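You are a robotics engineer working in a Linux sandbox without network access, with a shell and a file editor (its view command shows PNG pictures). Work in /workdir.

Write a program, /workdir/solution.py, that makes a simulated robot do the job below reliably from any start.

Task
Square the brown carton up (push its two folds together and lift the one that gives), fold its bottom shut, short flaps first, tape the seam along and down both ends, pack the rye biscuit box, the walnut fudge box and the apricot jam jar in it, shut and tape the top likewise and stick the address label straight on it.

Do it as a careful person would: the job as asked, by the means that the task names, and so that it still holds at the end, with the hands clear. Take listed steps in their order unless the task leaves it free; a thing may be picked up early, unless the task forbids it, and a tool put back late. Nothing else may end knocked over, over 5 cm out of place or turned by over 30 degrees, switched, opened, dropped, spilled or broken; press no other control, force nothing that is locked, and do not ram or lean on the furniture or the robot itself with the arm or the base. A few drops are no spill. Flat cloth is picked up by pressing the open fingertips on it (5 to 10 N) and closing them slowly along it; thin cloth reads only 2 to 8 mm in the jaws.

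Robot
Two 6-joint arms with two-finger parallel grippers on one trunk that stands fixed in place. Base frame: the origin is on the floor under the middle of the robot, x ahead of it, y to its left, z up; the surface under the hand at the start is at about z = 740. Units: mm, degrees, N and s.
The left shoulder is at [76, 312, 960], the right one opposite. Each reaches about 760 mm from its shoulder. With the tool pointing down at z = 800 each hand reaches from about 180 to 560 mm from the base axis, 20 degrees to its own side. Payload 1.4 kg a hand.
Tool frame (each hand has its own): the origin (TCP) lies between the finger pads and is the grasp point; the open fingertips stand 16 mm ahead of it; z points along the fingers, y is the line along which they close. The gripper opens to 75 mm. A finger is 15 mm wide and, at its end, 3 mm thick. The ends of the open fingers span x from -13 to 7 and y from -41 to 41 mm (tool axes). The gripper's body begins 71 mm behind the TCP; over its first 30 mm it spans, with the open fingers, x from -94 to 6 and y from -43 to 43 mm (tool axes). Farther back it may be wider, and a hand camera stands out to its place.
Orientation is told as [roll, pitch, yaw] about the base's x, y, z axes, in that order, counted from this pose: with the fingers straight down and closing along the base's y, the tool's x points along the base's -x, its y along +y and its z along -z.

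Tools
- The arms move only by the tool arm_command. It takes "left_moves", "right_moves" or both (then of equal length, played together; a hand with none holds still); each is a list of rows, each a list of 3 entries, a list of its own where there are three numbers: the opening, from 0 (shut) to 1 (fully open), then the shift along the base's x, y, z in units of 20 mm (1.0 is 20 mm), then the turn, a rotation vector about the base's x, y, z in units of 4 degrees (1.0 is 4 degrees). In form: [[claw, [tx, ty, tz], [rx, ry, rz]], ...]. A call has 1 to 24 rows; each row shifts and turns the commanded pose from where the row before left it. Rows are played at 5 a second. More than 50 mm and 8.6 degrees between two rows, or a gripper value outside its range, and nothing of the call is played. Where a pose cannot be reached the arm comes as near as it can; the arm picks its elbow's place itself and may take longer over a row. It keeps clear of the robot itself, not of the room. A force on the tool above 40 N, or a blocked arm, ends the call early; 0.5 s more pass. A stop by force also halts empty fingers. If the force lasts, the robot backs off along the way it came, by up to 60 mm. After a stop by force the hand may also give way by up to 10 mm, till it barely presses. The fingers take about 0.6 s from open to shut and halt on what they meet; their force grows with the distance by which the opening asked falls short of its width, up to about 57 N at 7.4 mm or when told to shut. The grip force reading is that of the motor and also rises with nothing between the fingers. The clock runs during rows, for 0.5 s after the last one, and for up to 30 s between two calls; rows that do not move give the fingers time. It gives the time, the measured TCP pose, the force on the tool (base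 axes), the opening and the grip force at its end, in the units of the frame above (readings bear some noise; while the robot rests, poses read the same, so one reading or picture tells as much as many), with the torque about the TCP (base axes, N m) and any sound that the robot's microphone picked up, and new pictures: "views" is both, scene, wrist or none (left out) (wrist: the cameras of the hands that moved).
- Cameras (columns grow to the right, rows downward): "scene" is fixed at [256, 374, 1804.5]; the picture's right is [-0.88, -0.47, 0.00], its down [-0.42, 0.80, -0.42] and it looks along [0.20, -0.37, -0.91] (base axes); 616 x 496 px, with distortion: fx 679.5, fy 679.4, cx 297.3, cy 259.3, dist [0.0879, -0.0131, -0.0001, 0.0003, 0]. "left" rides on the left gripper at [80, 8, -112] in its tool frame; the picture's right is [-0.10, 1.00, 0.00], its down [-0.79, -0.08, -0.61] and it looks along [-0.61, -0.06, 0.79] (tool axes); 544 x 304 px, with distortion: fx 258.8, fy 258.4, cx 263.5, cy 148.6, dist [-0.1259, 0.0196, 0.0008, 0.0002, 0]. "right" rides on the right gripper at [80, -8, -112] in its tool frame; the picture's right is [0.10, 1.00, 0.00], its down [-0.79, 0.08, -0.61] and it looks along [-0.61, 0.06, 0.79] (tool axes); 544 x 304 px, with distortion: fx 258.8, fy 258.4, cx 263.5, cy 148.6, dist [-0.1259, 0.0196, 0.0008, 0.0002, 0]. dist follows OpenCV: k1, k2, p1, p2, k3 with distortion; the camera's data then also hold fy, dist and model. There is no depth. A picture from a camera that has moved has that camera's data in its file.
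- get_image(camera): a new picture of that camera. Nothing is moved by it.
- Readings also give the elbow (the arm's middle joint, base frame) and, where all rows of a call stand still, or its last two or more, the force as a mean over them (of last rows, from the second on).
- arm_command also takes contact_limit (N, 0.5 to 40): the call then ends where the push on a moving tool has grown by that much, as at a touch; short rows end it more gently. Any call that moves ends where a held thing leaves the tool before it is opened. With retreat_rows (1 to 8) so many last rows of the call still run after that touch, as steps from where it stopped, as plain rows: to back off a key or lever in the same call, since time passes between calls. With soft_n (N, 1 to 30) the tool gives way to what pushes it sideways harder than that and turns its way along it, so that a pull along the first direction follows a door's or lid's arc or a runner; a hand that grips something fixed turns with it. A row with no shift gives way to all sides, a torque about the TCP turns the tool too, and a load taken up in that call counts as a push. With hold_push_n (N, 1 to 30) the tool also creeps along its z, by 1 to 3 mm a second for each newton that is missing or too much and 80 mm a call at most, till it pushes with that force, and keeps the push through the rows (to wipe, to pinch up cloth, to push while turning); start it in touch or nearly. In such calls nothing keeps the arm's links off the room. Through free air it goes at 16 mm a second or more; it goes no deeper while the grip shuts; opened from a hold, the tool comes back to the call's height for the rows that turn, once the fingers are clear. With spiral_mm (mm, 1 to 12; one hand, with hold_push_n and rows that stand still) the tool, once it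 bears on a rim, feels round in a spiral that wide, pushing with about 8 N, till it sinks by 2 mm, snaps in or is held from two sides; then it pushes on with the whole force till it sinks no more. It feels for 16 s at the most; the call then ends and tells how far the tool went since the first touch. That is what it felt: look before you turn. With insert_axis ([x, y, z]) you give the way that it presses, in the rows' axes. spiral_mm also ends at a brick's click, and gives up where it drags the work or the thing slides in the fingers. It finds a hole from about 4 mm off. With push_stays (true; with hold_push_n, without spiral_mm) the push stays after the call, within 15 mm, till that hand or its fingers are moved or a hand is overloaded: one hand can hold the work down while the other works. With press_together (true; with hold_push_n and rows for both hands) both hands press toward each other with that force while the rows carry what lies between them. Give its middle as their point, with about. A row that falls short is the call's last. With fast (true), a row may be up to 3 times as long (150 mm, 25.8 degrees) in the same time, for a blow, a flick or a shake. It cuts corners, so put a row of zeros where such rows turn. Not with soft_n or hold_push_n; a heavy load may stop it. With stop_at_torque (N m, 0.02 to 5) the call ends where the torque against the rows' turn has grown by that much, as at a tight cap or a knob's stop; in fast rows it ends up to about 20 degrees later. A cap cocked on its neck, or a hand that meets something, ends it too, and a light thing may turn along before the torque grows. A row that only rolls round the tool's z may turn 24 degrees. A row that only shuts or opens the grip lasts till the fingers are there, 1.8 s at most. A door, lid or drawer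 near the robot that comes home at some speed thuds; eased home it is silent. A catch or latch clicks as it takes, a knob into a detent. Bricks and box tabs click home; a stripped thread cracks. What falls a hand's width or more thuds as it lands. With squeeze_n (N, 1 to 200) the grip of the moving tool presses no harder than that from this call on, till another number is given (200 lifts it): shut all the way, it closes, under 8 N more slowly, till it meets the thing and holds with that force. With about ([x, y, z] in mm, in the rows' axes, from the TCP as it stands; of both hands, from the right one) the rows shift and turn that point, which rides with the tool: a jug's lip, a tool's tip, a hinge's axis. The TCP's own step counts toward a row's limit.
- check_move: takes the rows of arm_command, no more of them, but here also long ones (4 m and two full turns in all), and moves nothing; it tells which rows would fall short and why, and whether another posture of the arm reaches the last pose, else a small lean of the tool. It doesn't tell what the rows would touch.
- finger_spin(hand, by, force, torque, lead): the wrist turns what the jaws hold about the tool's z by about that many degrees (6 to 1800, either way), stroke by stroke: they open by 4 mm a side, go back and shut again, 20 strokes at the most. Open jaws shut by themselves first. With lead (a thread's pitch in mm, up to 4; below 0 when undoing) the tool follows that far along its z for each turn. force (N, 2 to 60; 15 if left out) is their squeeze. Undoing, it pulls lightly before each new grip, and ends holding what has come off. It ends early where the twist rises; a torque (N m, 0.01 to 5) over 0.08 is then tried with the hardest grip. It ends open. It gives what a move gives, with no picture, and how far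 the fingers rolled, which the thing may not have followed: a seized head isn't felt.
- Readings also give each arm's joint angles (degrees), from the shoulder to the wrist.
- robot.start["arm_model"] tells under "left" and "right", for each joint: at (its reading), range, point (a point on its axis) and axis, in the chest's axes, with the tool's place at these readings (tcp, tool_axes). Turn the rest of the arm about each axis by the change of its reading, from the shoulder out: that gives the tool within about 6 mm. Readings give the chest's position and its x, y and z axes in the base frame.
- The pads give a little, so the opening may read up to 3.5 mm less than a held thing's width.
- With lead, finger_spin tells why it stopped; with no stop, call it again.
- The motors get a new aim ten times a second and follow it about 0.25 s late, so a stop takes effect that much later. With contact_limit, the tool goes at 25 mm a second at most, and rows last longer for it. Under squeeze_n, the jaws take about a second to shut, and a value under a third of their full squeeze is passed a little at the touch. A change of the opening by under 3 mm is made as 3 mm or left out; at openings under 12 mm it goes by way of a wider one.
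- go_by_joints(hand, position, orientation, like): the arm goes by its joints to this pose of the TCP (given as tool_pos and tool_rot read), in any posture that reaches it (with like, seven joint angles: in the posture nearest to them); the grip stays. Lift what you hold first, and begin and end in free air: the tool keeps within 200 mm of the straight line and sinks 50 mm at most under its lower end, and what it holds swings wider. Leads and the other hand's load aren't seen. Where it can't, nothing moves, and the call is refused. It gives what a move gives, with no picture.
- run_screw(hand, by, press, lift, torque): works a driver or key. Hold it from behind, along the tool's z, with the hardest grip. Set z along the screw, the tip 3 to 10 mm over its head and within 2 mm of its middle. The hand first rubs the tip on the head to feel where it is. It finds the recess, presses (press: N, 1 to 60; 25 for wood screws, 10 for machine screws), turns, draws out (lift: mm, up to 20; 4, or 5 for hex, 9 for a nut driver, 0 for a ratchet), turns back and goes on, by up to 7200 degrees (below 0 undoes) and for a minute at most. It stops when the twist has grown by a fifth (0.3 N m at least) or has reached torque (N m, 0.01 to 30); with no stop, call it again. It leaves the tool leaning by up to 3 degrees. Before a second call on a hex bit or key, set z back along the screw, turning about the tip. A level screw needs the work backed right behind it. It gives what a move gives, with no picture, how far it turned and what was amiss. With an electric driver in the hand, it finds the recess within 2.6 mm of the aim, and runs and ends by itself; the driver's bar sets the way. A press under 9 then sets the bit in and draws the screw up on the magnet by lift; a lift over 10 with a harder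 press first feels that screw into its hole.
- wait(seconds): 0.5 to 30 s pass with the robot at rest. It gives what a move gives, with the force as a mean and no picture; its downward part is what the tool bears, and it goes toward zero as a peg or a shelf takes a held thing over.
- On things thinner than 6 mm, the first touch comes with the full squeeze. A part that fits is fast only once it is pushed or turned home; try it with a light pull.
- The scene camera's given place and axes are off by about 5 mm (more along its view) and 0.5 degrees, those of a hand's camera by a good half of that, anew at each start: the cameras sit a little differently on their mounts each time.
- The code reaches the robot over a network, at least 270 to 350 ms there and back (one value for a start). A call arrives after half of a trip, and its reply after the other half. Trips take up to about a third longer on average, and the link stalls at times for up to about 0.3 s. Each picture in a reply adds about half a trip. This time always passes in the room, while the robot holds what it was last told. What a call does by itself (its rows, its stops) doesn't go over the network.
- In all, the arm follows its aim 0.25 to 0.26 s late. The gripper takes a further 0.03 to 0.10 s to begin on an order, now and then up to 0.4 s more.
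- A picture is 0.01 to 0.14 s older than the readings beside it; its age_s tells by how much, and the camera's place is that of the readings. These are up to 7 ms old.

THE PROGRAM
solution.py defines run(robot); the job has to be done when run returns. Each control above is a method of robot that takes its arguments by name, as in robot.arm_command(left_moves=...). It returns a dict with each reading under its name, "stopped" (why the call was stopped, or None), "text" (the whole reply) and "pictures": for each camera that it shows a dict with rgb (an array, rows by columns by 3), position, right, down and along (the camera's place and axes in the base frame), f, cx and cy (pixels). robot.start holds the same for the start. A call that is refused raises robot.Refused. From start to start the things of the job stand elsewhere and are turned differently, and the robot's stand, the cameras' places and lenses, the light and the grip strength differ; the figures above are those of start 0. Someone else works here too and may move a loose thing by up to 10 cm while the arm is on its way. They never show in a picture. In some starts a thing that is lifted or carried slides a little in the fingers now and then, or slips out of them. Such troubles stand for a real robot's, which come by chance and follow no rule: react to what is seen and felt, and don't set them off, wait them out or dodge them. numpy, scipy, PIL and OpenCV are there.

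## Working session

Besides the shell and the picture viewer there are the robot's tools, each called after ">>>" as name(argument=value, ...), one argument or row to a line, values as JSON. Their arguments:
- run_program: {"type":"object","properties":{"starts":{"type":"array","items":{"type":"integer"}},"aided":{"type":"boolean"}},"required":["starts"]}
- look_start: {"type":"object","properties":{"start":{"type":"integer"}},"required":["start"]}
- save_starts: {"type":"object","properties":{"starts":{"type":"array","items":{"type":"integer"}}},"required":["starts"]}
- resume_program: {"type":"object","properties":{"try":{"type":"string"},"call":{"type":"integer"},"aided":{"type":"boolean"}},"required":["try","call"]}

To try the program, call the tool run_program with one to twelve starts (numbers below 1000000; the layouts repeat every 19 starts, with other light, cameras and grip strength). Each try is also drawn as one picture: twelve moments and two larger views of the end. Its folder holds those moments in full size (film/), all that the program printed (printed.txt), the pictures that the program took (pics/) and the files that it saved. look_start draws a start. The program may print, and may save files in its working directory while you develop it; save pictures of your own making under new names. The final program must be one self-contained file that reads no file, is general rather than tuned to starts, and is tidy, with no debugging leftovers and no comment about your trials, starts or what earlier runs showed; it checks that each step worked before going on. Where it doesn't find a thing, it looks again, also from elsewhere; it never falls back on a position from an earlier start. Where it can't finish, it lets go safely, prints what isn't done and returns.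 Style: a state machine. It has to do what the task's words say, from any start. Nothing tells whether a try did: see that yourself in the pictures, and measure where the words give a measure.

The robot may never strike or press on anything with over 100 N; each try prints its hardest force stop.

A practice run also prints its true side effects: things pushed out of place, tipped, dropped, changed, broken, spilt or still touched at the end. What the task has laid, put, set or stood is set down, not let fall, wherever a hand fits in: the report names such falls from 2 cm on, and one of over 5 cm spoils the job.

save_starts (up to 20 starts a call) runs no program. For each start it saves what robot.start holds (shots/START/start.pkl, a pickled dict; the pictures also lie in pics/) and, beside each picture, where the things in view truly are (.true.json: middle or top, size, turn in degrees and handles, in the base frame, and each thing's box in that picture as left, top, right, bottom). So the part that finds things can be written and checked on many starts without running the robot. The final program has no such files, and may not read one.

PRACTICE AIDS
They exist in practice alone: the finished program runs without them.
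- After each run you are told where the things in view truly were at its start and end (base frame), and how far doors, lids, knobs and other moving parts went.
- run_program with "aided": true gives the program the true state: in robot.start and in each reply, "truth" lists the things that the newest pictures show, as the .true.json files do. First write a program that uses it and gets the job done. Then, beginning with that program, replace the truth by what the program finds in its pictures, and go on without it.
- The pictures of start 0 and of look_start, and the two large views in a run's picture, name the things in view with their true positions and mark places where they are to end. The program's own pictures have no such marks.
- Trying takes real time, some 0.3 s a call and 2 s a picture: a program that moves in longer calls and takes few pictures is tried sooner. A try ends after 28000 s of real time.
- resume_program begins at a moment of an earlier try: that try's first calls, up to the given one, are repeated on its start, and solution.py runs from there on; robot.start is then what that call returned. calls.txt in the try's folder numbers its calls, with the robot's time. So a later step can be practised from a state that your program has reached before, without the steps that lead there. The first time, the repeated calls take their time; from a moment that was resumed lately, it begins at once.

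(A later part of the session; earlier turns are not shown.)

View /workdir/runs/142_start115/film.png

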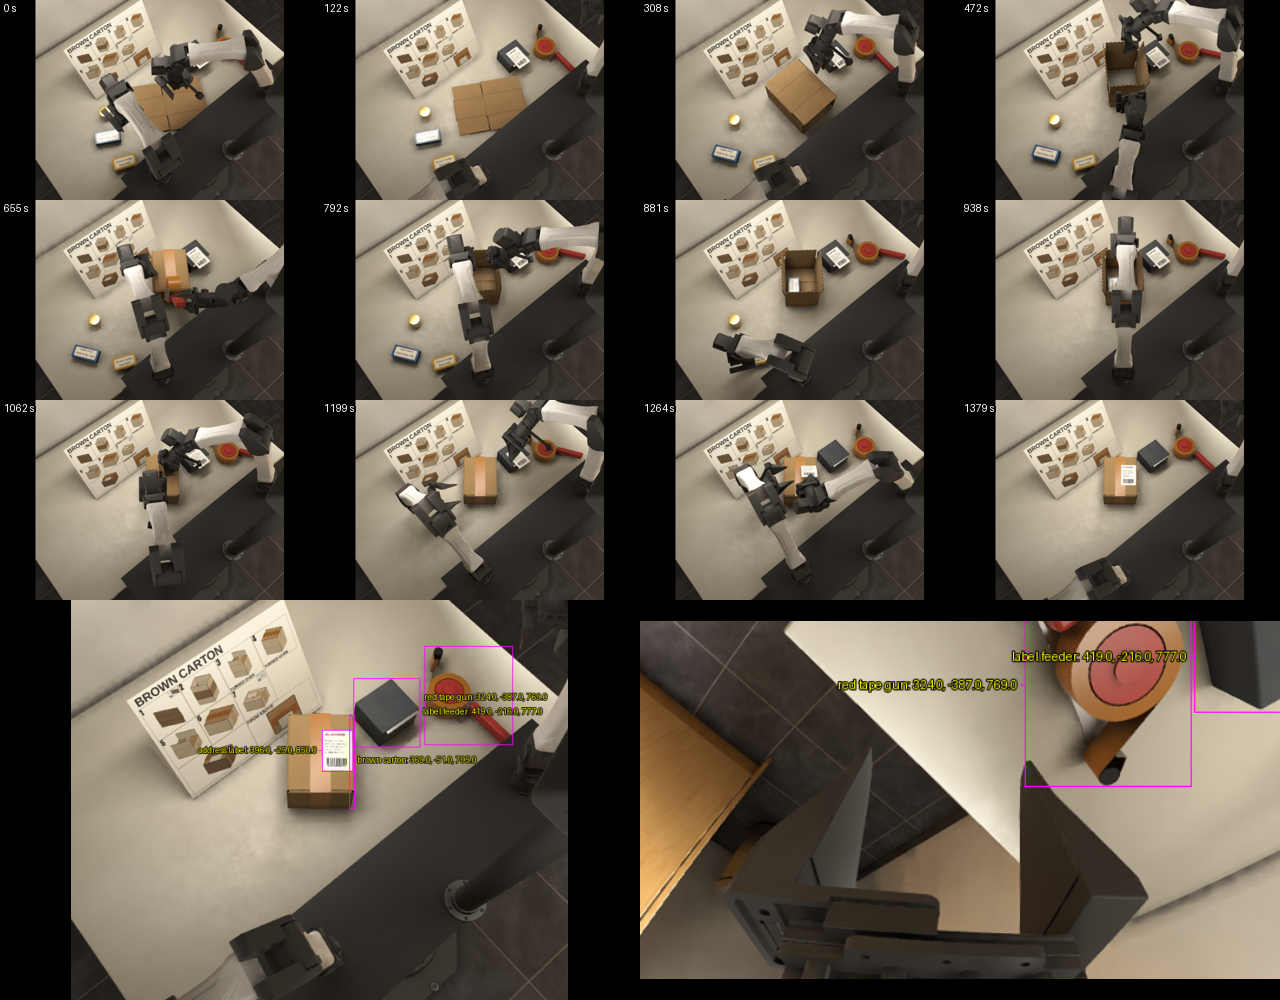

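```bash
cd /workdir; cp solution.py v/sol_142.py; ls runs/142_start122 runs/142_start122/film; ls runs/142_start122/pics | tail -30; sed -n 1,330p src/d_job.py
```

```text
runs/142_start122:
calls.txt
film
film.png
pics
printed.txt
solution.py

runs/142_start122/film:
00_0s.png
01_38s.png
02_86s.png
03_127s.png
04_174s.png
05_232s.png
06_288s.png
07_350s.png
08_453s.png
09_525s.png
10_596s.png
11_624s.png
199_right.json
199_right.png
208_scene.json
208_scene.png
210_left.json
210_left.png
212_right.json
212_right.png
218_right.json
218_right.png
219_scene.json
219_scene.png
221_scene.json
221_scene.png
222_right.json
222_right.png
231_scene.json
231_scene.png
233_left.json
233_left.png
235_right.json
235_right.png
241_right.json
241_right.png
242_scene.json
242_scene.png
244_scene.json
244_scene.png
245_right.json
245_right.png


# ---------------------------------------------------------------- the job

THINGS = ('flat carton', 'feeder', 'gun', RYE, FUDGE, JAR)
CARTONS = ('flat carton', 'lying carton', 'bottom', 'carton on end', 'top')
UNKNOWN = [block((400, 0, 780), (600, 1400, 80)), block((700, 0, 900), (300, 900, 400))]
# Where a hand's camera looks from and at, counted from the things on its side, and the roll of its wrist.
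VIEWS = (((60, 60, 330), (0, 50, 0), 0), ((-130, 110, 300), (20, 0, 0), 80), ((90, -110, 280), (0, 0, 0), -50),
         ((-60, -100, 300), (0, 40, 0), -90), ((30, 90, 260), (-20, -90, 0), 60), ((110, 20, 250), (-20, -20, 0), 0))
# The same in the base frame, for the left hand, as long as a thing is missing.
FURTHER_VIEWS = (((400, 450, 1060), (430, 460, 740)), ((330, 80, 1080), (650, -30, 820)), ((300, 340, 1050), (320, 360, 740)),
                 ((470, 330, 1050), (540, 340, 740)), ((370, 530, 1050), (430, 570, 740)))
# Where a hand's camera looks from to find one thing again, counted from that thing.
EYES = {'left': ((-70, 40, 265), (40, -60, 295), (-110, 120, 245)),
        'right': ((-30, 20, 295), (-110, -60, 265), (40, 90, 285))}
# The heights at which the left and the right fingers meet the folds, try by try.
FOLD_HEIGHTS = ((3.2, 7.6), (3.2, 9), (4.4, 7.6), (3.2, 6.2), (4.4, 9.3), (2.6, 5))
FLAT_OUTLINE = np.array([(u, v, 0) for u, v in product(np.linspace(-101, 251, 30), np.linspace(-128, 128, 22))
                         if abs(u - 75) == 176 or abs(v) == 128])
SCOOP_DIPS = (42, 50)
SLIDES = range(0, 151, 30)
# The roller's place along the seam and over it, the gun's lean, and its push along the seam and upward.
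TAPE_START = ((-116, -48, 12, 9, 1), (-116, -30, 12, 9, 1), (-116, -5, 12, 9, 2), (-116, 12, 12, 7, 3), (-112, 23, 10, 3, 1),
              (-103, 21, 8, 2), (-96, 14, 6, 2, -7), (-55, 14, 5, 2, -8), (-15, 14, 5, 2, -8))
TAPE_END = ((20, 14, 15, 1, -7), (55, 14, 30, 1, -7), (85, 14, 45, 1, -6), (104, 14, 54, 1, -6),
            (118, 12, 57, 0, -5), (131, 2, 59), (131, -10, 59), (116, -16, 59, -7), (116, -36, 59, -7))
TAPE_CUT = ((116, -56, 59, -7), (116, -56, 48, -6), (116, -56, 38, -5), (117, -56, 30, -5))
# The left hand's way into the carton for each of the goods: along the seam, across it, height, dip and lean.
WAYS_IN = {name: [(s, across * part, z, dip, lean * part) for s, z, dip, part in (
    (-5, 985, 72, 0), (-5, 950, 78, 0), (-8, 900, 80, .3), (-12, 860, 80, .6), (-16, 820, 80, 1), (-16, 777, 80, 1))]
    for name, across, lean in ((RYE, 34, 12), (FUDGE, -30, -12))}
WAYS_IN[JAR] = [(-40, 0, 975, 60), (-42, 0, 930, 60), (-60, 0, 905, 60), (-62, 0, 860, 59), (-62, 0, 820, 55), (-62, 0, 777, 54)]


TASKS = ('square the carton up', 'fold and tape the bottom', *(f'pack the {name}' for name in GOODS),
         'fold and tape the top', 'put the tape gun back', 'stick the label on')
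# Where the job takes up again when a state has failed, if not with that same state.
RETRY = {**dict.fromkeys(('make_room', 'square', 'overbend', 'stand_up', 'place_carton', 'true_up', 'spread', 'fold_short',
                          'fold_long', 'refold', 'hold_flaps', 'check_seam', 'turn_over', 'set_upright'), 'find_carton'),
         'tape': 'regrip_gun', 'lay_label': 'find_label'}
MOST_FAILURES, MOST_VISITS = 4, 20


class Job:
    """Each state is a method that does one step, checks it, and gives the next state or raises Trouble."""

    def __init__(self, robot):
        self.arms = Arms(robot)
        self.world = World(self.arms)
        self.state, self.failed, self.end = 'survey', None, 'bottom'
        self.todo, self.tries = list(TASKS), Counter()
        self.scene = View('scene', robot.start['pictures']['scene'], {}, [])
        self.parks = {hand: self.choose_park(hand) for hand in HANDS}
        self.leaflet, self.place, self.settled = None, None, False
        self.gun_home, self.gun_rest, self.taped, self.picked_at = None, None, False, None

    def run(self):
        while self.state != 'done':
            self.step()
        print('Not done: ' + '; '.join(self.todo) if self.todo else 'The parcel is packed, taped and labelled.')

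    def step(self):
        self.tries['begun', self.state] += 1
        if self.tries['begun', self.state] > MOST_VISITS:
            self.state = 'stop'
        try:
            self.state = getattr(self, self.state)()
        except (Trouble, self.arms.robot.Refused) as trouble:
            print(f'{self.state}: {trouble}')
            self.tries['failed', self.state, self.end] += 1
            self.failed, self.state = self.state, 'done' if self.state == 'stop' else 'recover'

    def tick(self, task):
        self.todo = [each for each in self.todo if each != task]

    # ------------------------------------------------------------ moving and looking

    def travel(self, hand, pose, *but, **options):
        self.arms.travel(hand, pose, self.world.blocks(*but), **options)

    def choose_park(self, hand):
        """A place at the side from which the arm hides little from the scene camera."""
        side = SIDE[hand]
        rays = np.array([(x, y, TABLE) for x in range(250, 700, 50) for y in range(-450, 451, 50)]) - self.scene.eye
        parks = [Pose(vec(x, y * side, 955), rot(Z, yaw * side) @ DOWN, 1)
                 for x, y, yaw in ((270, 520, 45), (200, 560, 60), (110, 580, 80), (20, 580, 98))]
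        return min(parks, key=lambda park: (self.scene.cast(rays, arm_blocks(hand, park, 10))[0] >= 0).sum())

    def park(self, *hands):
        for hand in hands:
            if norm(self.arms.goal(hand).p - self.parks[hand].p) > 30:
                self.travel(hand, self.parks[hand])

    def viewpoint(self, hand, eye, target, wrist=0, grip=1):
        """A free pose that shows the target from about there, with the wrist rolled about as asked."""
        best, blocks = (-np.inf, None), self.world.blocks()
        for share in (0, .2, .4, .7):
            poses = [looking(hand, eye + (vec(380, 260 * SIDE[hand], 1050) - eye) * share, target, roll)
                     for roll in range(0, 360, 15)]
            q, spare = map(np.array, zip(*(solve(hand, pose.p, pose.R) for pose in poses)))
            free = (spare > 3) & (self.arms.clearance(hand, q, grip, blocks).min(1) > 25)
            score = np.where(free, -np.abs(q[:, 5] - wrist) - 75 * share, -np.inf)
            if score.max() > best[0]:
                best = (score.max(), poses[score.argmax()]._replace(grip=grip))
        return best[1]

    def view_from(self, hand, eye, target, wrist=0):
        pose = self.viewpoint(hand, eye, target, wrist)
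        if pose is not None:
            self.travel(hand, pose)
        return self.world.shoot(hand)

    def look(self, name, spread, views):
        """Finds a thing again that has shifted by about the spread, or else farther.

        Gives the share of its edges that shows there, or 0 if that is too little.
        """
        world = self.world
        start, before = world.belief(), world[name]
        best = (0, 0, start, False)
        for width, first in product((1, 2, None), range(len(views))):
            if best[3]:
                break
            world.believe(start)
            if width:
                world.loosen(name, np.multiply(spread, width))
            elif not world.locate(views[first], name, np.maximum(spread, np.resize((9, 9, 5, 0, 0, 0, 0, 0), len(spread)))):
                continue
            for view in views[first + (not width):] + views[:first]:
                world.observe(view, [name])
            found, count = world.count_edges(name, views)
            score = (found - .2 * count) * (1 if width else .85)
            if score > best[0] and found > .3 * count:
                likely = not width or (np.abs(world[name] - before) < 2 * width * np.add(spread, .3))[:3].all()
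                best = (score, found / count, world.belief(), likely and found > .42 * count)
        world.believe(best[2])
        return best[1]

    def check_there(self, name, *hands):
        """Makes sure that nobody has moved a thing while the hands were on their way."""
        world, views = self.world, self.shots('scene', *hands)
        before, place, spread = world.belief(), world[name], np.full(len(world[name]), 2)
        world.loosen(name, spread)
        found, count = world.count_edges(name, views)
        if found < .35 * count - 3 and not (self.look(name, spread, views) and norm((world[name] - place)[:2]) < 12):
            raise Trouble(f'the {name} is not where it was')
        world.believe(before)

    def tell_carton(self, guesses, views):
        """Takes the one of the guesses (name, state, spread) that shows best, and gives the state that follows."""
        world = self.world
        start, best = world.belief(), (0, None, None)
        for name, state, spread in guesses:
            world.forget(*CARTONS)
            world.put(name, state, 1)
            share = self.look(name, spread, views)
            if share > best[0] and not (name == 'lying carton' and world[name][3] < 14):
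                best = (share, name, world[name])
            world.believe(start)
        world.forget(*CARTONS)
        _, name, state = best
        if name is None:
            raise Trouble('the carton is not to be seen')
        world.put(name, state, 1)
        if name == 'lying carton':
            return 'overbend' if state[3] < 70 else 'stand_up'
        if name not in RIM:
            return 'make_room' if name == 'flat carton' else 'set_upright'
        self.end = name
        return 'turn_over' if name == 'bottom' and TASKS[1] not in self.todo else 'place_carton'

    def shots(self, *cameras):
        return [self.world.shoot(camera) for camera in cameras]

    def look_for(self, name):
        """Finds a loose thing again, with a hand from above and with the scene camera."""
        world, hand = self.world, 'left' if name in GOODS else 'right'
        for attempt, eye in enumerate(EYES[hand] * 2):
            aside = heading(self.arms.random.uniform(0, 360)) * 80 * (attempt >= 3)
            middle = vec(*world[name][:2], TABLE + 25) + aside
            if self.look(name, (12, 12, 8), [self.view_from(hand, middle + eye, middle), world.shoot('scene')]):
                return world[name]
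            self.park(hand)
            world.locate(world.shoot('scene'), name)
        raise Trouble(f'the {name} is not to be seen')

    def look_at_flat(self, spread):
        if not self.look('flat carton', spread, self.shots('scene', *HANDS)):
            raise Trouble('the flat carton is not to be seen')

    def table_edge(self):
        return self.leaflet[0] - 375

    def rim(self):
        return Rim(self.end, *self.world[self.end][:4])

    # ------------------------------------------------------------ survey

    def search_view(self, view):
        world = self.world
        known = list(world.things)
        if known:
            world.observe(view, known)
        for name in THINGS:
            if name not in known:
                world.locate(view, name, (20, 20, 8))
        world.aim(view)
        if self.leaflet is None:
            self.leaflet = next(iter(search(view, 'leaflet')), None)
        world.fixed = UNKNOWN[1:] if self.leaflet is None else standing(LEAFLET)(*self.leaflet)

    def missing(self):
        return [name for name in THINGS if name not in self.world.things] + ['leaflet'] * (self.leaflet is None)

    def survey(self):
        """Finds the things, and the errors of the joints and cameras from how the views disagree."""
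        world = self.world
        world.fixed = UNKNOWN
        self.park(*HANDS)
        world.fixed = []
        self.search_view(world.shoot('scene'))
        for hand, away in (('left', vec(0, 170, 0)), ('right', vec(50, -320, 0))):
            middle = vec(*(world['flat carton'][:2] if 'flat carton' in world.things else (400, 80)), TABLE) + away
            mirror, fixed = vec(1, SIDE[hand], 1), world.fixed
            world.fixed = fixed + UNKNOWN[:1]
            views = [self.view_from(hand, middle + mirror * eye, middle + mirror * aim, wrist)
                     for eye, aim, wrist in VIEWS]
            self.park(hand)
            world.fixed = fixed
            world.measure_fingertips(hand, views)
            for view in views:
                self.search_view(view)
        for hand in HANDS[::-1]:
            for eye, aim in FURTHER_VIEWS:
                if self.missing():
                    self.search_view(self.view_from(hand, *vec(1, SIDE[hand], 1) * (eye, aim)))
            self.park(hand)
        if self.missing():
            raise Trouble('not found: ' + ', '.join(self.missing()))
        self.arms.offsets = {hand: world[hand] for hand in HANDS}
        return 'make_room'

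    # ------------------------------------------------------------ squaring up and standing up

    def stance(self, steps, alongs=(-10, -25, -38, 5, 20, 35), pitches=(0, 10, 20, 30, 40, -10, -20), leans=(30,)):
        """The most room that the hands can have, where along the folds that is, and how they tilt for it."""
        blocks = self.world.blocks('flat carton', 'lying carton')

        def best_tilt(along, hand):
            return max((room([{hand: step[hand]} for step in steps(along, (tilt, tilt)) if hand in step], blocks, enough=16)
                        - abs(tilt[0]) / 10 + (tilt[1] - 30) * .8, tilt) for tilt in product(pitches, leans))

        plans = []
        for along in alongs:
            spare, tilts = zip(*(best_tilt(along, hand) for hand in HANDS))
            plans.append((min(spare) - abs(along + 5) / 12, along, tilts))
        return max(plans)

    def squeezing_stance(self, place, **options):
        def steps(*stance):
            sleeve = Sleeve(*place, *stance)
            return [sleeve.beside(7, (3, 4)), sleeve.squeezed(9, 28, (3, 8)), sleeve.squeezed(90, 4, (3, 8))]

        return self.stance(steps, **options)

    def sliding_room(self, place, shift):
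        """The room for bending the carton over and for taking its flap, once it is slid to the right by so much."""
        blocks = self.world.blocks('flat carton', 'lying carton') + [PLATFORM]
        at = place + heading(place[2]) * shift
        clear = min(distances(scatter(lying_carton(*at, angle, 0)), blocks).min() for angle in (85, 135))
        if clear < -10:
            return clear - 6
        scoop = max(room([{'right': pose} for pose in scooping(upper_hinge(*at, 89), at[2] + 90, dip)[1::4]], blocks)
                    for dip in SCOOP_DIPS)
        return min(clear - 4, scoop)

    def later_room(self, place):
        return max(self.sliding_room(place, shift) for shift in SLIDES)

    def roomier_place(self, place):
        """Where the flat carton can be drawn to have more room beside its folds."""
        blocks = self.world.blocks('flat carton')

        def clear(x, y, yaw):
            points = vec(x, y, TABLE + 6) + FLAT_OUTLINE @ rot(Z, yaw).T
            folds = x + min(cos(yaw) * u for u in (-101, 251))
            return min(distances(points, blocks).min(), points[:, 0].min() - 150, folds - self.table_edge() - 50)

        def merit(goal):
            if any(clear(*at) < min(at_first + .1 * norm(at - place) - 1, 8) for at in np.linspace(goal, place, 9)):
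                return -np.inf
            near_flap = goal[0] + 100 * cos(goal[2]) + 145 * sin(goal[2])
            spare, cost = min(13, near_flap - 175), norm((goal - place) / (30, 30, 12))
            if spare - cost > best[0]:
                spare = min(spare, self.squeezing_stance(goal, alongs=(-35, -5, 30), pitches=(0, 25))[0])
            if spare - cost > best[0]:
                spare = min(spare, self.later_room(goal) + 4)
            return spare - cost

        at_first, best = clear(*place), (-np.inf, tuple(place))
        best = max((merit(goal), tuple(goal)) for goal in (place, place if self.place is None else self.place))
        for spread, count in ((1, 200), (.4, 60), (.2, 30)):
            for goal in best[1] + self.arms.random.normal(size=(count, 3)) * (50, 35, 14) * spread:
                best = max(best, (merit(goal), tuple(goal)))
        return vec(*best[1])

    def clear_goods(self, poses, blocks):
        """Slides those of the goods away that would be too near to the left hand's poses or to the blocks."""
        middles, radii = balls('left', np.array([solve('left', pose.p, pose.R)[0] for pose in poses]), 0)
        for name in sorted(GOODS, key=lambda name: self.world[name][0]):
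            def spare(place, name=name):
                own = MODELS[name](*place)
                return min((distances(middles, own) - radii).min(), distances(scatter(blocks), own).min()) - 8

            if spare(self.world[name]) < 4:
                self.shift_goods(name, spare)

    def make_room(self):
        """Draws the flat carton to where both hands fit beside its folds, with the goods out of the way."""
        arms, world = self.arms, self.world
        place = world['flat carton']
        if self.tries['drawn', 'flat'] >= 5 or min(self.squeezing_stance(place)[0], self.later_room(place) + 3) > 8:
            return 'square'
        self.tries['drawn', 'flat'] += 1
        with world.without(*GOODS):
            self.place = goal = self.roomier_place(place)
            sleeve = Sleeve(*goal, *self.squeezing_stance(goal)[1:])
            slide = max(SLIDES, key=lambda shift: min(self.sliding_room(goal, shift), 10) + shift / 100)
        swept = [b for at in np.linspace(place, goal, 4)[1:] for b in MODELS['flat carton'](*at)]
```

View /workdir/runs/142_start122/film.png

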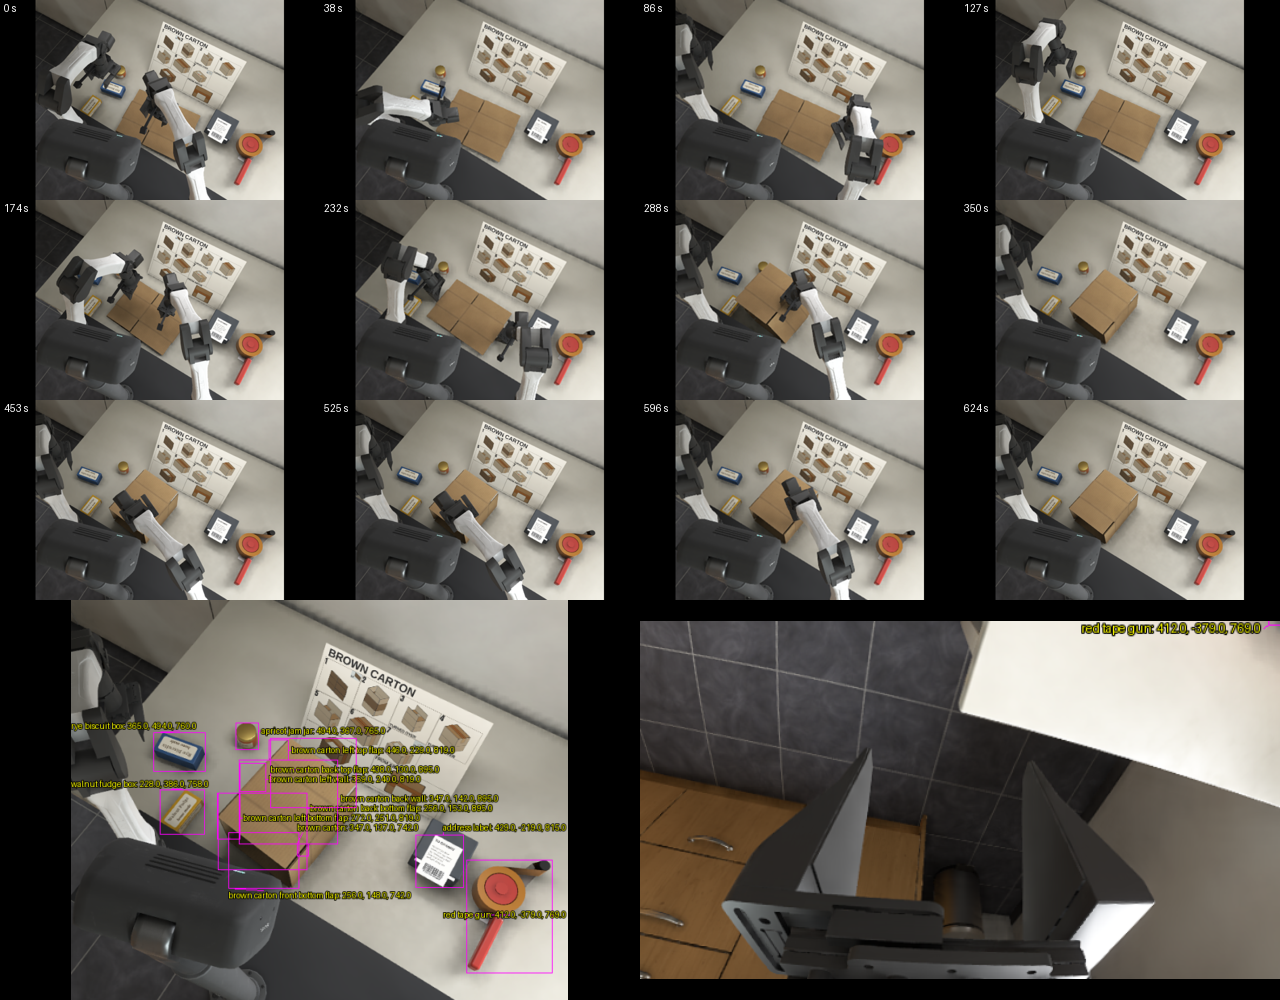

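```bash
cd /workdir; sed -n 330,700p src/d_job.py
```

```text
        swept = [b for at in np.linspace(place, goal, 4)[1:] for b in MODELS['flat carton'](*at)]
        self.clear_goods([sleeve.finger('left', -112, z) for z in (3, 30)],
                         swept + lying_carton(*(goal + sleeve.u * slide), 135, 0))
        if norm(goal - place) < 8:
            return 'square'
        shifts = {hand: Sleeve(*goal).on_top(hand) - Sleeve(*place).on_top(hand) for hand in HANDS}
        press = {hand: -Z * (5 + 9 * norm(shifts[hand]) / max(map(norm, shifts.values()))) for hand in HANDS}
        drag = {hand: press[hand] + .5 * norm(press[hand]) * at_most(shifts[hand] / 10, 1) for hand in HANDS}
        stance = self.stance(lambda *stance: [Sleeve(*at, *stance).pressing(0, drag) for at in (place, goal)])[1:]
        way = [Sleeve(*at, *stance) for at in np.linspace(place, goal, 5)]
        for hand, pose in way[0].pressing(30).items():
            self.travel(hand, pose)
        self.check_there('flat carton', *HANDS)
        arms.together([way[0].pressing(0), way[0].pressing(0, press)], step=6)
        arms.together([sleeve.pressing(0, drag) for sleeve in way], step=8, swing=3, learn=1)
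        arms.trim = {hand: trim * (1, 1, 0) for hand, trim in arms.trim.items()}
        arms.together([way[-1].pressing(0, drag)], step=8)
        arms.untrim()
        arms.together([way[-1].pressing(0, press), way[-1].pressing(0), way[-1].pressing(90)], step=12)
        world.put('flat carton', goal, 1)
        self.look_at_flat((15, 15, 5))
        return 'make_room'

    def feel_table(self, sleeve):
        """Sets the fingertips on the table beside the folds, and learns its height from that."""
        arms = self.arms
        for hand, pose in sleeve.beside(9, (-14, -14)).items():
            for _ in range(3):
                touched = arms.move(**{hand: pose}, step=1.3, contact_limit=7)
                arms.shift(hand, arms.goal(hand).R[:, 2] * 3, step=1.5, rest=2)
                if not touched or arms.force(hand)[2] > 4:
                    break
            if touched:
                self.world.touch_table(hand)
            arms.shift(hand, Z * 8)
        self.world.settle()
        self.settled = True

    def fold_gives(self, sleeve, heights):
        """Pushes the folds together and lifts the right one; they come nearer if it gives."""
        arms, low = self.arms, (4, 4.5)

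        def misses(poses):
            return {hand: poses[hand].aim - arms.pose(hand).p for hand in HANDS}

        def span():
            return norm(np.subtract(*(pose.p + pose.R @ vec(-3, 0, 16) for pose in map(arms.pose, HANDS))))

        def span_after(*steps):
            arms.together([sleeve.squeezed(*step, heights) for step in steps], step=7, swing=3)
            return span()

        arms.together([sleeve.beside(8, low)], step=6, learn=1)
        sleeve.floor += max(arms.force('left')[2] - 5, 0) / 5
        arms.together([sleeve.beside(-3, low), sleeve.squeezed(2, 5, low)], step=3)
        sleeve.felt = {hand: -miss @ sleeve.u for hand, miss in misses(sleeve.squeezed(2, 5, low)).items()}
        gives, touching_span = False, span()
        if max(map(abs, sleeve.felt.values())) < 14 and sleeve.felt['left'] - sleeve.felt['right'] < 16:
            for _ in range(4):
                arms.together([sleeve.beside(7, heights), sleeve.beside(0, heights)], step=3.5, learn=.8)
                sleeve.floor += max(arms.force('left')[2] - 7, 0) / 7
                if all(abs(miss[2]) < .6 and abs(miss @ sleeve.u) < 1.5
                       for miss in misses(sleeve.beside(0, heights)).values()):
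                    break
            if span_after((2, 6)) > touching_span - 9:
                flat = span_after((3, 16))
                span_after((8, 21), (9, 24))
                gives = span_after((9, 29)) > flat - 25 and 6 < flat - span_after((14, 22), (22, 18), (32, 16)) < 45
        if not gives:
            arms.untrim()
            arms.together([{hand: Pose(arms.pose(hand).p - sleeve.u * SIDE[hand] * out + Z * up) for hand in HANDS}
                           for out, up in ((0, 1), (10, 4), (16, 30))], step=8)
        return gives

    def square(self):
        """Pushes the folds together and lifts the right one, which gives."""
        arms, world = self.arms, self.world
        before = world['flat carton']
        spare, *stance = self.squeezing_stance(before, leans=(30, 24))
        if spare < -8:
            raise Trouble('there is no room beside the folds')
        for hand, pose in Sleeve(*before, *stance).beside(9, (40, 40)).items():
            self.travel(hand, pose)
        self.look_at_flat((3, 3, 1))
        if norm(world['flat carton'] - before) > 10:
            return 'make_room'
        sleeve = Sleeve(*world['flat carton'], *stance)
        arms.together([sleeve.beside(9, (14, 16))], step=15, learn=.8)
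        if not self.settled:
            self.feel_table(sleeve)
        self.place = place = world['flat carton']
        sleeve = Sleeve(*place, *stance)
        heights = FOLD_HEIGHTS[self.tries['squeezed'] % len(FOLD_HEIGHTS)]
        self.tries['squeezed'] += 1
        if self.fold_gives(sleeve, heights):
            arms.together([sleeve.squeezed(angle, np.interp(angle, (40, 90), (15, 4)), heights)
                           for angle in range(40, 91, 10)], step=7)
            arms.together([sleeve.squeezed(angle, 0, heights) for angle in range(90, 29, -10)], step=12)
            arms.move(right=[sleeve.finger('right', 250, 85), sleeve.finger('right', 245, 135)], step=15)
        views = self.shots('scene', *HANDS)
        following = self.tell_carton([('flat carton', place, (12, 12, 5)),
                                      ('lying carton', (*place, 30, 0), (8, 8, 3, 8, 1))], views)
        if following == 'make_room' and norm(world['flat carton'] - place) > 15:
            self.look('feeder', (6, 6, 3), views)
        if following == 'make_room' and self.tries['squeezed'] >= 2 * len(FOLD_HEIGHTS):
            raise Trouble('the carton stayed flat')
        return following

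    def overbend(self):
        """Bends the walls over beyond upright so that they stay up, first sliding the carton off the goods."""
        arms, world = self.arms, self.world
        place, start = world['lying carton'][:3], world['lying carton'][3]

        def plan(shift):
            def steps(*stance):
                sleeve = Sleeve(*place, *stance)
                return [sleeve.opened(start, 0), sleeve.opened(90, 0), sleeve.opened(90, shift),
                        {'right': sleeve.astride(135, shift, 8)}]

            spare, *stance = self.stance(steps, (-30, 0, 30), (0, 15, 30, -15), (30, 18))
            return min(spare, self.sliding_room(place, shift)) - abs(shift - np.clip(place[1] + 60, 0, 150)) / 25, shift, stance

        _, shift, stance = max(map(plan, SLIDES))
        sleeve = Sleeve(*place, *stance)
        out = min(25, 152 - 150 * cos(start))
        ready = {'left': sleeve.finger('left', -110, 10), 'right': sleeve.astride(start, 0, -35, out)}
        for hand, pose in ready.items():
            if norm(arms.goal(hand).p - pose.p) > 90 or arms.goal(hand).p[2] < pose.p[2] - 25:
                self.travel(hand, pose._replace(p=pose.p + Z * 30))
        arms.together([ready], step=15, learn=.8)
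        arms.move(right=sleeve.astride(start, 0, 10, out), step=8)
        arms.together([sleeve.opened(angle, 0) for angle in np.linspace(start, 90, 9)], step=8)
        arms.move(right=sleeve.astride(90, 0, 9), step=5)
        if arms.pose('right').p[2] - arms.goal('right').p[2] < 3:
            arms.move(right=[sleeve.astride(angle, 0) for angle in np.linspace(90, start, 6)] + [sleeve.astride(start, 0, -60)], step=12)
            raise Trouble('the fold slipped from the fingers')
        arms.together([sleeve.opened(90, 0), sleeve.opened(90, shift)], step=10)
        arms.move(right=[sleeve.astride(100, shift), sleeve.astride(100, shift, 8)], step=6)
        place = place + sleeve.u * shift
        world.put('lying carton', (*place, 100, 0), 1)
        arms.move(left=[sleeve.finger('left', shift - 145, 28), sleeve.finger('left', shift - 175, 90)], step=15)
        self.park('left')
        arms.move(right=[sleeve.astride(angle, shift, 8) for angle in range(100, 136, 5)], step=8)
        arms.wait(8)
        arms.move(right=[sleeve.astride(angle, shift, press) for angle, press in (
            (135, 0), (125, -3), (115, -6), (105, -10), (95, -18), (85, -35), (85, -60))], step=9)
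        world.put('lying carton', (*place, 89, 0), 1)
        return 'stand_up'

    def work_steps(self, rim):
        """The poses at which folding and taping that end come nearest to limits: without the gun, and with it."""
        folding = [rim.spreading(40, 64, 4), rim.folding_near(0, 24), rim.folding_far(0, 12), rim.folding_far(90),
                   {'left': rim.on_creased(94), 'right': rim.fork(-8, 0, 10)}, {'left': rim.pinch_left(-8, .6, 50)},
                   {'left': rim.pinch_left(48), 'right': rim.fork(-8, 0, 10)}, {'left': rim.on_left(14, 12)},
                   {'left': rim.on_left(90, 2, 24), 'right': rim.on_right(-12, 25)}, {'right': rim.on_right(90, force=13)}]
        if rim.end == 'top':
            folding += [{'left': rim.inside(*way[0])} for way in WAYS_IN.values()]
        taping = [{'left': rim.holding(2, 18), 'right': rim.taping(-130, -50, 12)}]
        taping += [{'left': rim.holding_aside(3, 14), 'right': rim.taping(*step)}
                   for step in TAPE_END[2::3] + TAPE_CUT[-1:]]
        return folding, taping

    def choose_place(self, end):
        """Where on the table the carton leaves the arms the most room with that end up."""
        blocks = self.world.blocks('lying carton', 'bottom', 'top')

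        def spare(place):
            rim = Rim(end, *place)
            feet = np.array([rim.at(s, o, 760 - RIM[end]) for s in (-105, -50, 0, 50, 105) for o in (-80, 0, 80)])
            least = min(distances(feet, blocks).min() - 6, rim.at(60, -45, 0)[0] - self.table_edge())
            if least > -5:
                folding, taping = self.work_steps(rim)
                least = min(least, room(taping, blocks, gun_balls()))
                least = min(least, room(folding, blocks) + 5)
            return least - norm((vec(*place) - (430, 25, 149)) / (20, 20, 2))

        place = max(product((410, 435, 460), (-10, 15, 40), (144, 150, 156)), key=spare)
        for by in ((12, 15, 3), (6, 8, 1.5)):
            place = max([place] + [place + sign * step for step in np.diag(by) for sign in (1, -1)], key=spare)
        return vec(*place)

    def stand_up(self):
        """Takes the carton by its upper bottom flap and stands it on its top flaps."""
        arms, world = self.arms, self.world
        x, y, yaw, _, _ = world['lying carton']
        middle = vec(x, y, 820)
        self.park('left')
        views = [self.view_from('right', middle + rot(Z, yaw + 90) @ vec(-190, -130, 220), middle)]
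        if not self.look('lying carton', (12, 12, 5, 12, 3), self.shots('scene') + views):
            raise Trouble('the carton is not to be seen')
        x, y, yaw, angle, _ = world['lying carton']
        if angle < 66:
            raise Trouble('the walls sank back')
        azimuth = yaw + 90
        hinge = upper_hinge(x, y, yaw, angle)
        blocks = world.blocks('lying carton')
        self.place = self.choose_place('bottom')
        rim = Rim('bottom', *self.place)
        dip = max(SCOOP_DIPS, key=lambda dip: room(
            [{'right': pose} for pose in scooping(hinge, azimuth, dip)], blocks, enough=10) - dip / 10)
        last = max((78, 70, 62, 54), key=lambda last: min(slack('right', rim.tipped(95, last)), 6) + last / 20)
        way = scooping(hinge, azimuth, dip)
        self.travel('right', way[0])
        self.check_there('lying carton', 'right')
        arms.move(right=way[1:3], step=10)
        arms.move(right=way[3:] + [way[-1]._replace(grip=0)], step=5, rest=3)
        if not 1 < arms.gap('right') < 14:
            raise Trouble('the flap is not in the fingers')
        hinge = hinge + heading(azimuth) * 10
        lifted, hanging = flap_pinch(hinge + Z * 25, azimuth, dip), flap_pinch(vec(*hinge[:2], TABLE + 265), azimuth, 66)
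        arms.move(right=[lifted, hanging, rim.tipped(55, last, 28)], step=15, swing=4, learn=.7)
        world.forget('lying carton')
        arms.move(right=[rim.tipped(tilt, last, lift) for tilt, lift in (
            (55, 4), (65, 3), (75, 2), (85, -1), (90, -7))], step=8, learn=0)
        arms.jaws('right', .6)
        arms.shift('right', -arms.goal('right').R[:, 2] * 55, step=15)
        world.put('bottom', (*self.place, angle - 90, 0, 0, (90 - last) * .4 - 4, 0), 1)
        return 'place_carton'

    def view_carton(self, spread):
        """Looks at the upright carton from the scene camera and with both hands."""
        rim = self.rim()
        target = rim.at(0, 0, -10)
        views = [self.view_from('right', rim.at(-40, -260, 170), target),
                 self.view_from('left', rim.at(230, 170, 170), target)]
        views = self.shots('scene') + views
        if not self.look(self.end, spread, views):
            raise Trouble('the carton is not to be seen')
        return views

    def place_carton(self):
        """Draws the carton by its left flap to the place that was chosen."""
        arms, world = self.arms, self.world
        self.view_carton((14, 14, 5, 4, 3, 3, 8, 3))
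        self.tick(TASKS[0])
        self.tries['seen', self.end] += 1
        state = world[self.end]
        off = state[:3] - self.place
        if min(state[4:6]) > 70 and min(state[6:]) > 30:
            return 'refold'
        if not -3.5 < state[3] < 5 and self.end == 'bottom' and self.tries['trued'] < 3:
            return 'true_up'
        if norm(off[:2]) < 10 and abs(off[2]) < 2.5 or self.tries['drawn', self.end] >= 3:
            return 'turn_gun' if self.gun_home is None else 'spread'
        self.draw_carton()
        arms.jaws('left', .5)
        arms.move(left=self.rim().pinch_top(0, .5, 65), step=15)
        return 'place_carton'

    def draw_carton(self):
        arms, state = self.arms, self.world[self.end]
        self.tries['drawn', self.end] += 1
        rim, goal = self.rim(), Rim(self.end, *self.place, state[3])
        self.travel('left', rim.pinch_top(state[6], .6, 65))
        self.check_there(self.end, *HANDS)
        arms.move(left=rim.pinch_top(state[6], .6), step=10, learn=.7)
        arms.move(left=rim.pinch_top(state[6]), rest=3)
        arms.move(left=goal.pinch_top(0), step=8, swing=2.5, learn=1)
        arms.move(left=goal.pinch_top(0))
        self.world.put(self.end, (*self.place, *state[3:6], min(state[6], 3), state[7]), 1)

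    def true_up(self):
        """Takes both long flaps and shifts them against each other, so that the corners are square."""
        arms = self.arms
        self.tries['trued'] += 1
        self.draw_carton()
        self.tries['drawn', self.end] -= 1
        rim, state = self.rim(), self.world[self.end]
        goal = Rim(self.end, *self.place, 2)
        self.travel('right', rim.pinch_right(state[7], .7, 55))
        arms.move(right=rim.pinch_right(state[7] - 4, .7), step=10, learn=.7)
        arms.move(right=[rim.pinch_right(-14, .3), rim.pinch_right(-22)], step=4, rest=3)
        for _ in range(2):
            arms.move(left=goal.pinch_top(0), right=goal.pinch_right(-22), step=3, rest=2, learn=.8)
        arms.move(left=goal.pinch_top(0, .5), right=goal.pinch_right(-10, .6), rest=2)
        arms.move(left=goal.pinch_top(0, .5, 65), right=goal.pinch_right(-10, .6, 65), step=15)
        self.world.put(self.end, (*self.place, 0, *state[4:7], -6), 1)
        return 'place_carton'

    # ------------------------------------------------------------ folding

    def set_flaps(self, *angles):
        self.world.put(self.end, (*self.world[self.end][:4], *angles), 1)

    def spread(self):
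        """Bends the long flaps outward, so that the short ones pass between them."""
        arms, rim = self.arms, self.rim()
        near, far, left, right = self.world[self.end][4:]
        out = -12 - FLAP * sin(max(left, right, 0))
        for hand, pose in rim.spreading(out, 125).items():
            self.travel(hand, pose)
        self.check_there(self.end, *HANDS)
        arms.together([rim.spreading(out, 78)], step=12, learn=.7)
        arms.together([rim.spreading(*step) for step in ((0, 75), (20, 72, 3.5), (40, 64, 4), (-5, 75), (-5, 125))], step=8)
        self.set_flaps(near, far, -8, -8)
        return 'pick_goods' if self.end == 'top' else 'fold_short'

    def fold_short(self):
        """Creases the near flap, folds the far one, lays the near one down and leaves the right hand on both."""
        arms = self.arms
        self.view_carton((8, 8, 6, 6, 3, 3, 5, 5))
        rim = self.rim()
        left, right = self.world[self.end][6:]
        for hand, pose in rim.folding_near(0, 24).items():
            self.travel(hand, pose)
        self.check_there(self.end, *HANDS)
        arms.together([rim.folding_near(0, 2)], step=6, learn=.7)
        for angles in ((6, 14), (24, 34), (46, 58), (76, 94)):
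            arms.together([rim.folding_near(angle) for angle in angles], step=8, learn=.5)
        arms.untrim()
        arms.move(left=[rim.on_near(angle, effort=ramp(angle, 50, 95)) for angle in (75, 55, 40)]
                  + [rim.behind_near(16, 30), rim.behind_near(12)], step=12, learn=.7)
        arms.move(right=rim.on_far(0, 60, 0, 27), step=12, learn=.7)
        arms.together([rim.folding_far(0, 8), rim.folding_far(0, 2)], step=4, learn=.6)
        for angles in ((6, 14), (24, 34), (46, 58), (76, 92)):
            arms.together([rim.folding_far(angle) for angle in angles], step=8, learn=.3)
        arms.untrim()
        arms.move(left=[rim.behind_near(12), rim.behind_near(12, 35), rim.on_creased(45, 6)],
                  right=rim.folding_far(92)['right'], step=12, learn=.7)
        arms.move(left=[rim.on_creased(angle) for angle in (55, 70, 85, 94)], step=8)
        arms.move(right=[rim.on_far(90, 63, -32, 0, grip) for grip in (.6, .7, .8, .9, 1)], step=6, learn=.6)
        arms.move(right=[rim.fork(-4, 12, 6), rim.fork(-8, 0, 10)], step=6)
        arms.move(left=rim.on_creased(80, 30), step=8)
        self.set_flaps(95, 95, left, right)
        return 'fold_long'

    def look_at_carton(self, spread):
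        if not self.look(self.end, spread, self.shots('scene', 'left')):
            raise Trouble('the carton is not to be seen')
        return self.rim()

    def fold_long(self):
        """Bends the left flap over the short ones, and then folds the right one."""
        arms, rim = self.arms, self.rim()
        arms.move(left=[Pose(rim.at(150, 40, 70), None, .6), rim.pinch_left(-8, .6, 60)], step=20, learn=.6)
        rim = self.look_at_carton((10, 10, 5, 5, 6, 6, 3, 3))
        near, far, left, _ = self.world[self.end][4:]
        if min(near, far) < 80:
            raise Trouble('a short flap is not down')
        arms.move(left=[rim.pinch_left(left, .6, back, 0) for back in (40, 0)], step=10, learn=.6)
        arms.move(left=[Pose(None, None, grip) for grip in (.3, 0, 0, 0)])
        if not 1 < arms.gap('left') < 8:
            raise Trouble('the left flap is not in the fingers')
        for angles in ((0, 10, 20), (30, 40, 48)):
            arms.move(left=[rim.pinch_left(angle) for angle in angles], step=8, swing=4, learn=.6)
        arms.move(left=rim.pinch_left(28), step=8, swing=4)
        arms.jaws('left', .3)
        arms.move(left=[rim.pinch_left(28, .3, 45), Pose(rim.at(130, 105, 75), rim.on_left(0).R, 0), rim.on_left(14, 12)],
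                  step=15, learn=.7)
        arms.move(left=[rim.on_left(angle, 1, force) for angle, force in ((24, 1), (40, 4), (56, 6), (73, 6), (90, 8))], step=7)
        arms.move(left=rim.on_left(90, 2, 24), step=6)
        arms.move(right=[rim.fork(40), Pose(rim.at(0, -70, 115), rim.from_right(55)),
                         Pose(rim.at(25, -150, 110), rim.on_right(60).R, 0), rim.on_right(-12, 25)], step=20, learn=.6)
        arms.move(right=rim.on_right(-8), step=6, learn=.6)
        for angles in ((0, 12), (25, 40), (55, 70), (88,)):
            arms.move(right=[rim.on_right(angle) for angle in angles], step=8, learn=.4)
        arms.untrim()
        arms.move(right=rim.on_right(90, force=13), step=6)
        arms.move(left=[rim.on_left(*step) for step in ((90, 2, 5), (65, 2, 2), (40, 8), (35, 35))]
                  + [Pose(rim.at(135, 50, 95), rim.holding(0).R, .8)], step=12, learn=.6)
        self.set_flaps(90, 90, 45, 90)
        return 'hold_flaps'

    def refold(self):
        """Lays the right flap down again after the long flaps have sprung up."""
        arms, rim, (left, right) = self.arms, self.rim(), self.world[self.end][6:]
        self.travel('left', Pose(rim.at(135, 50, 95), rim.holding(0).R, .8))
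        self.travel('right', rim.on_right(right - 8, 25))
        arms.move(right=[rim.on_right(angle) for angle in np.linspace(right - 8, 88, 4)], step=8)
        arms.untrim()
        arms.move(right=rim.on_right(90, force=13), step=6)
```

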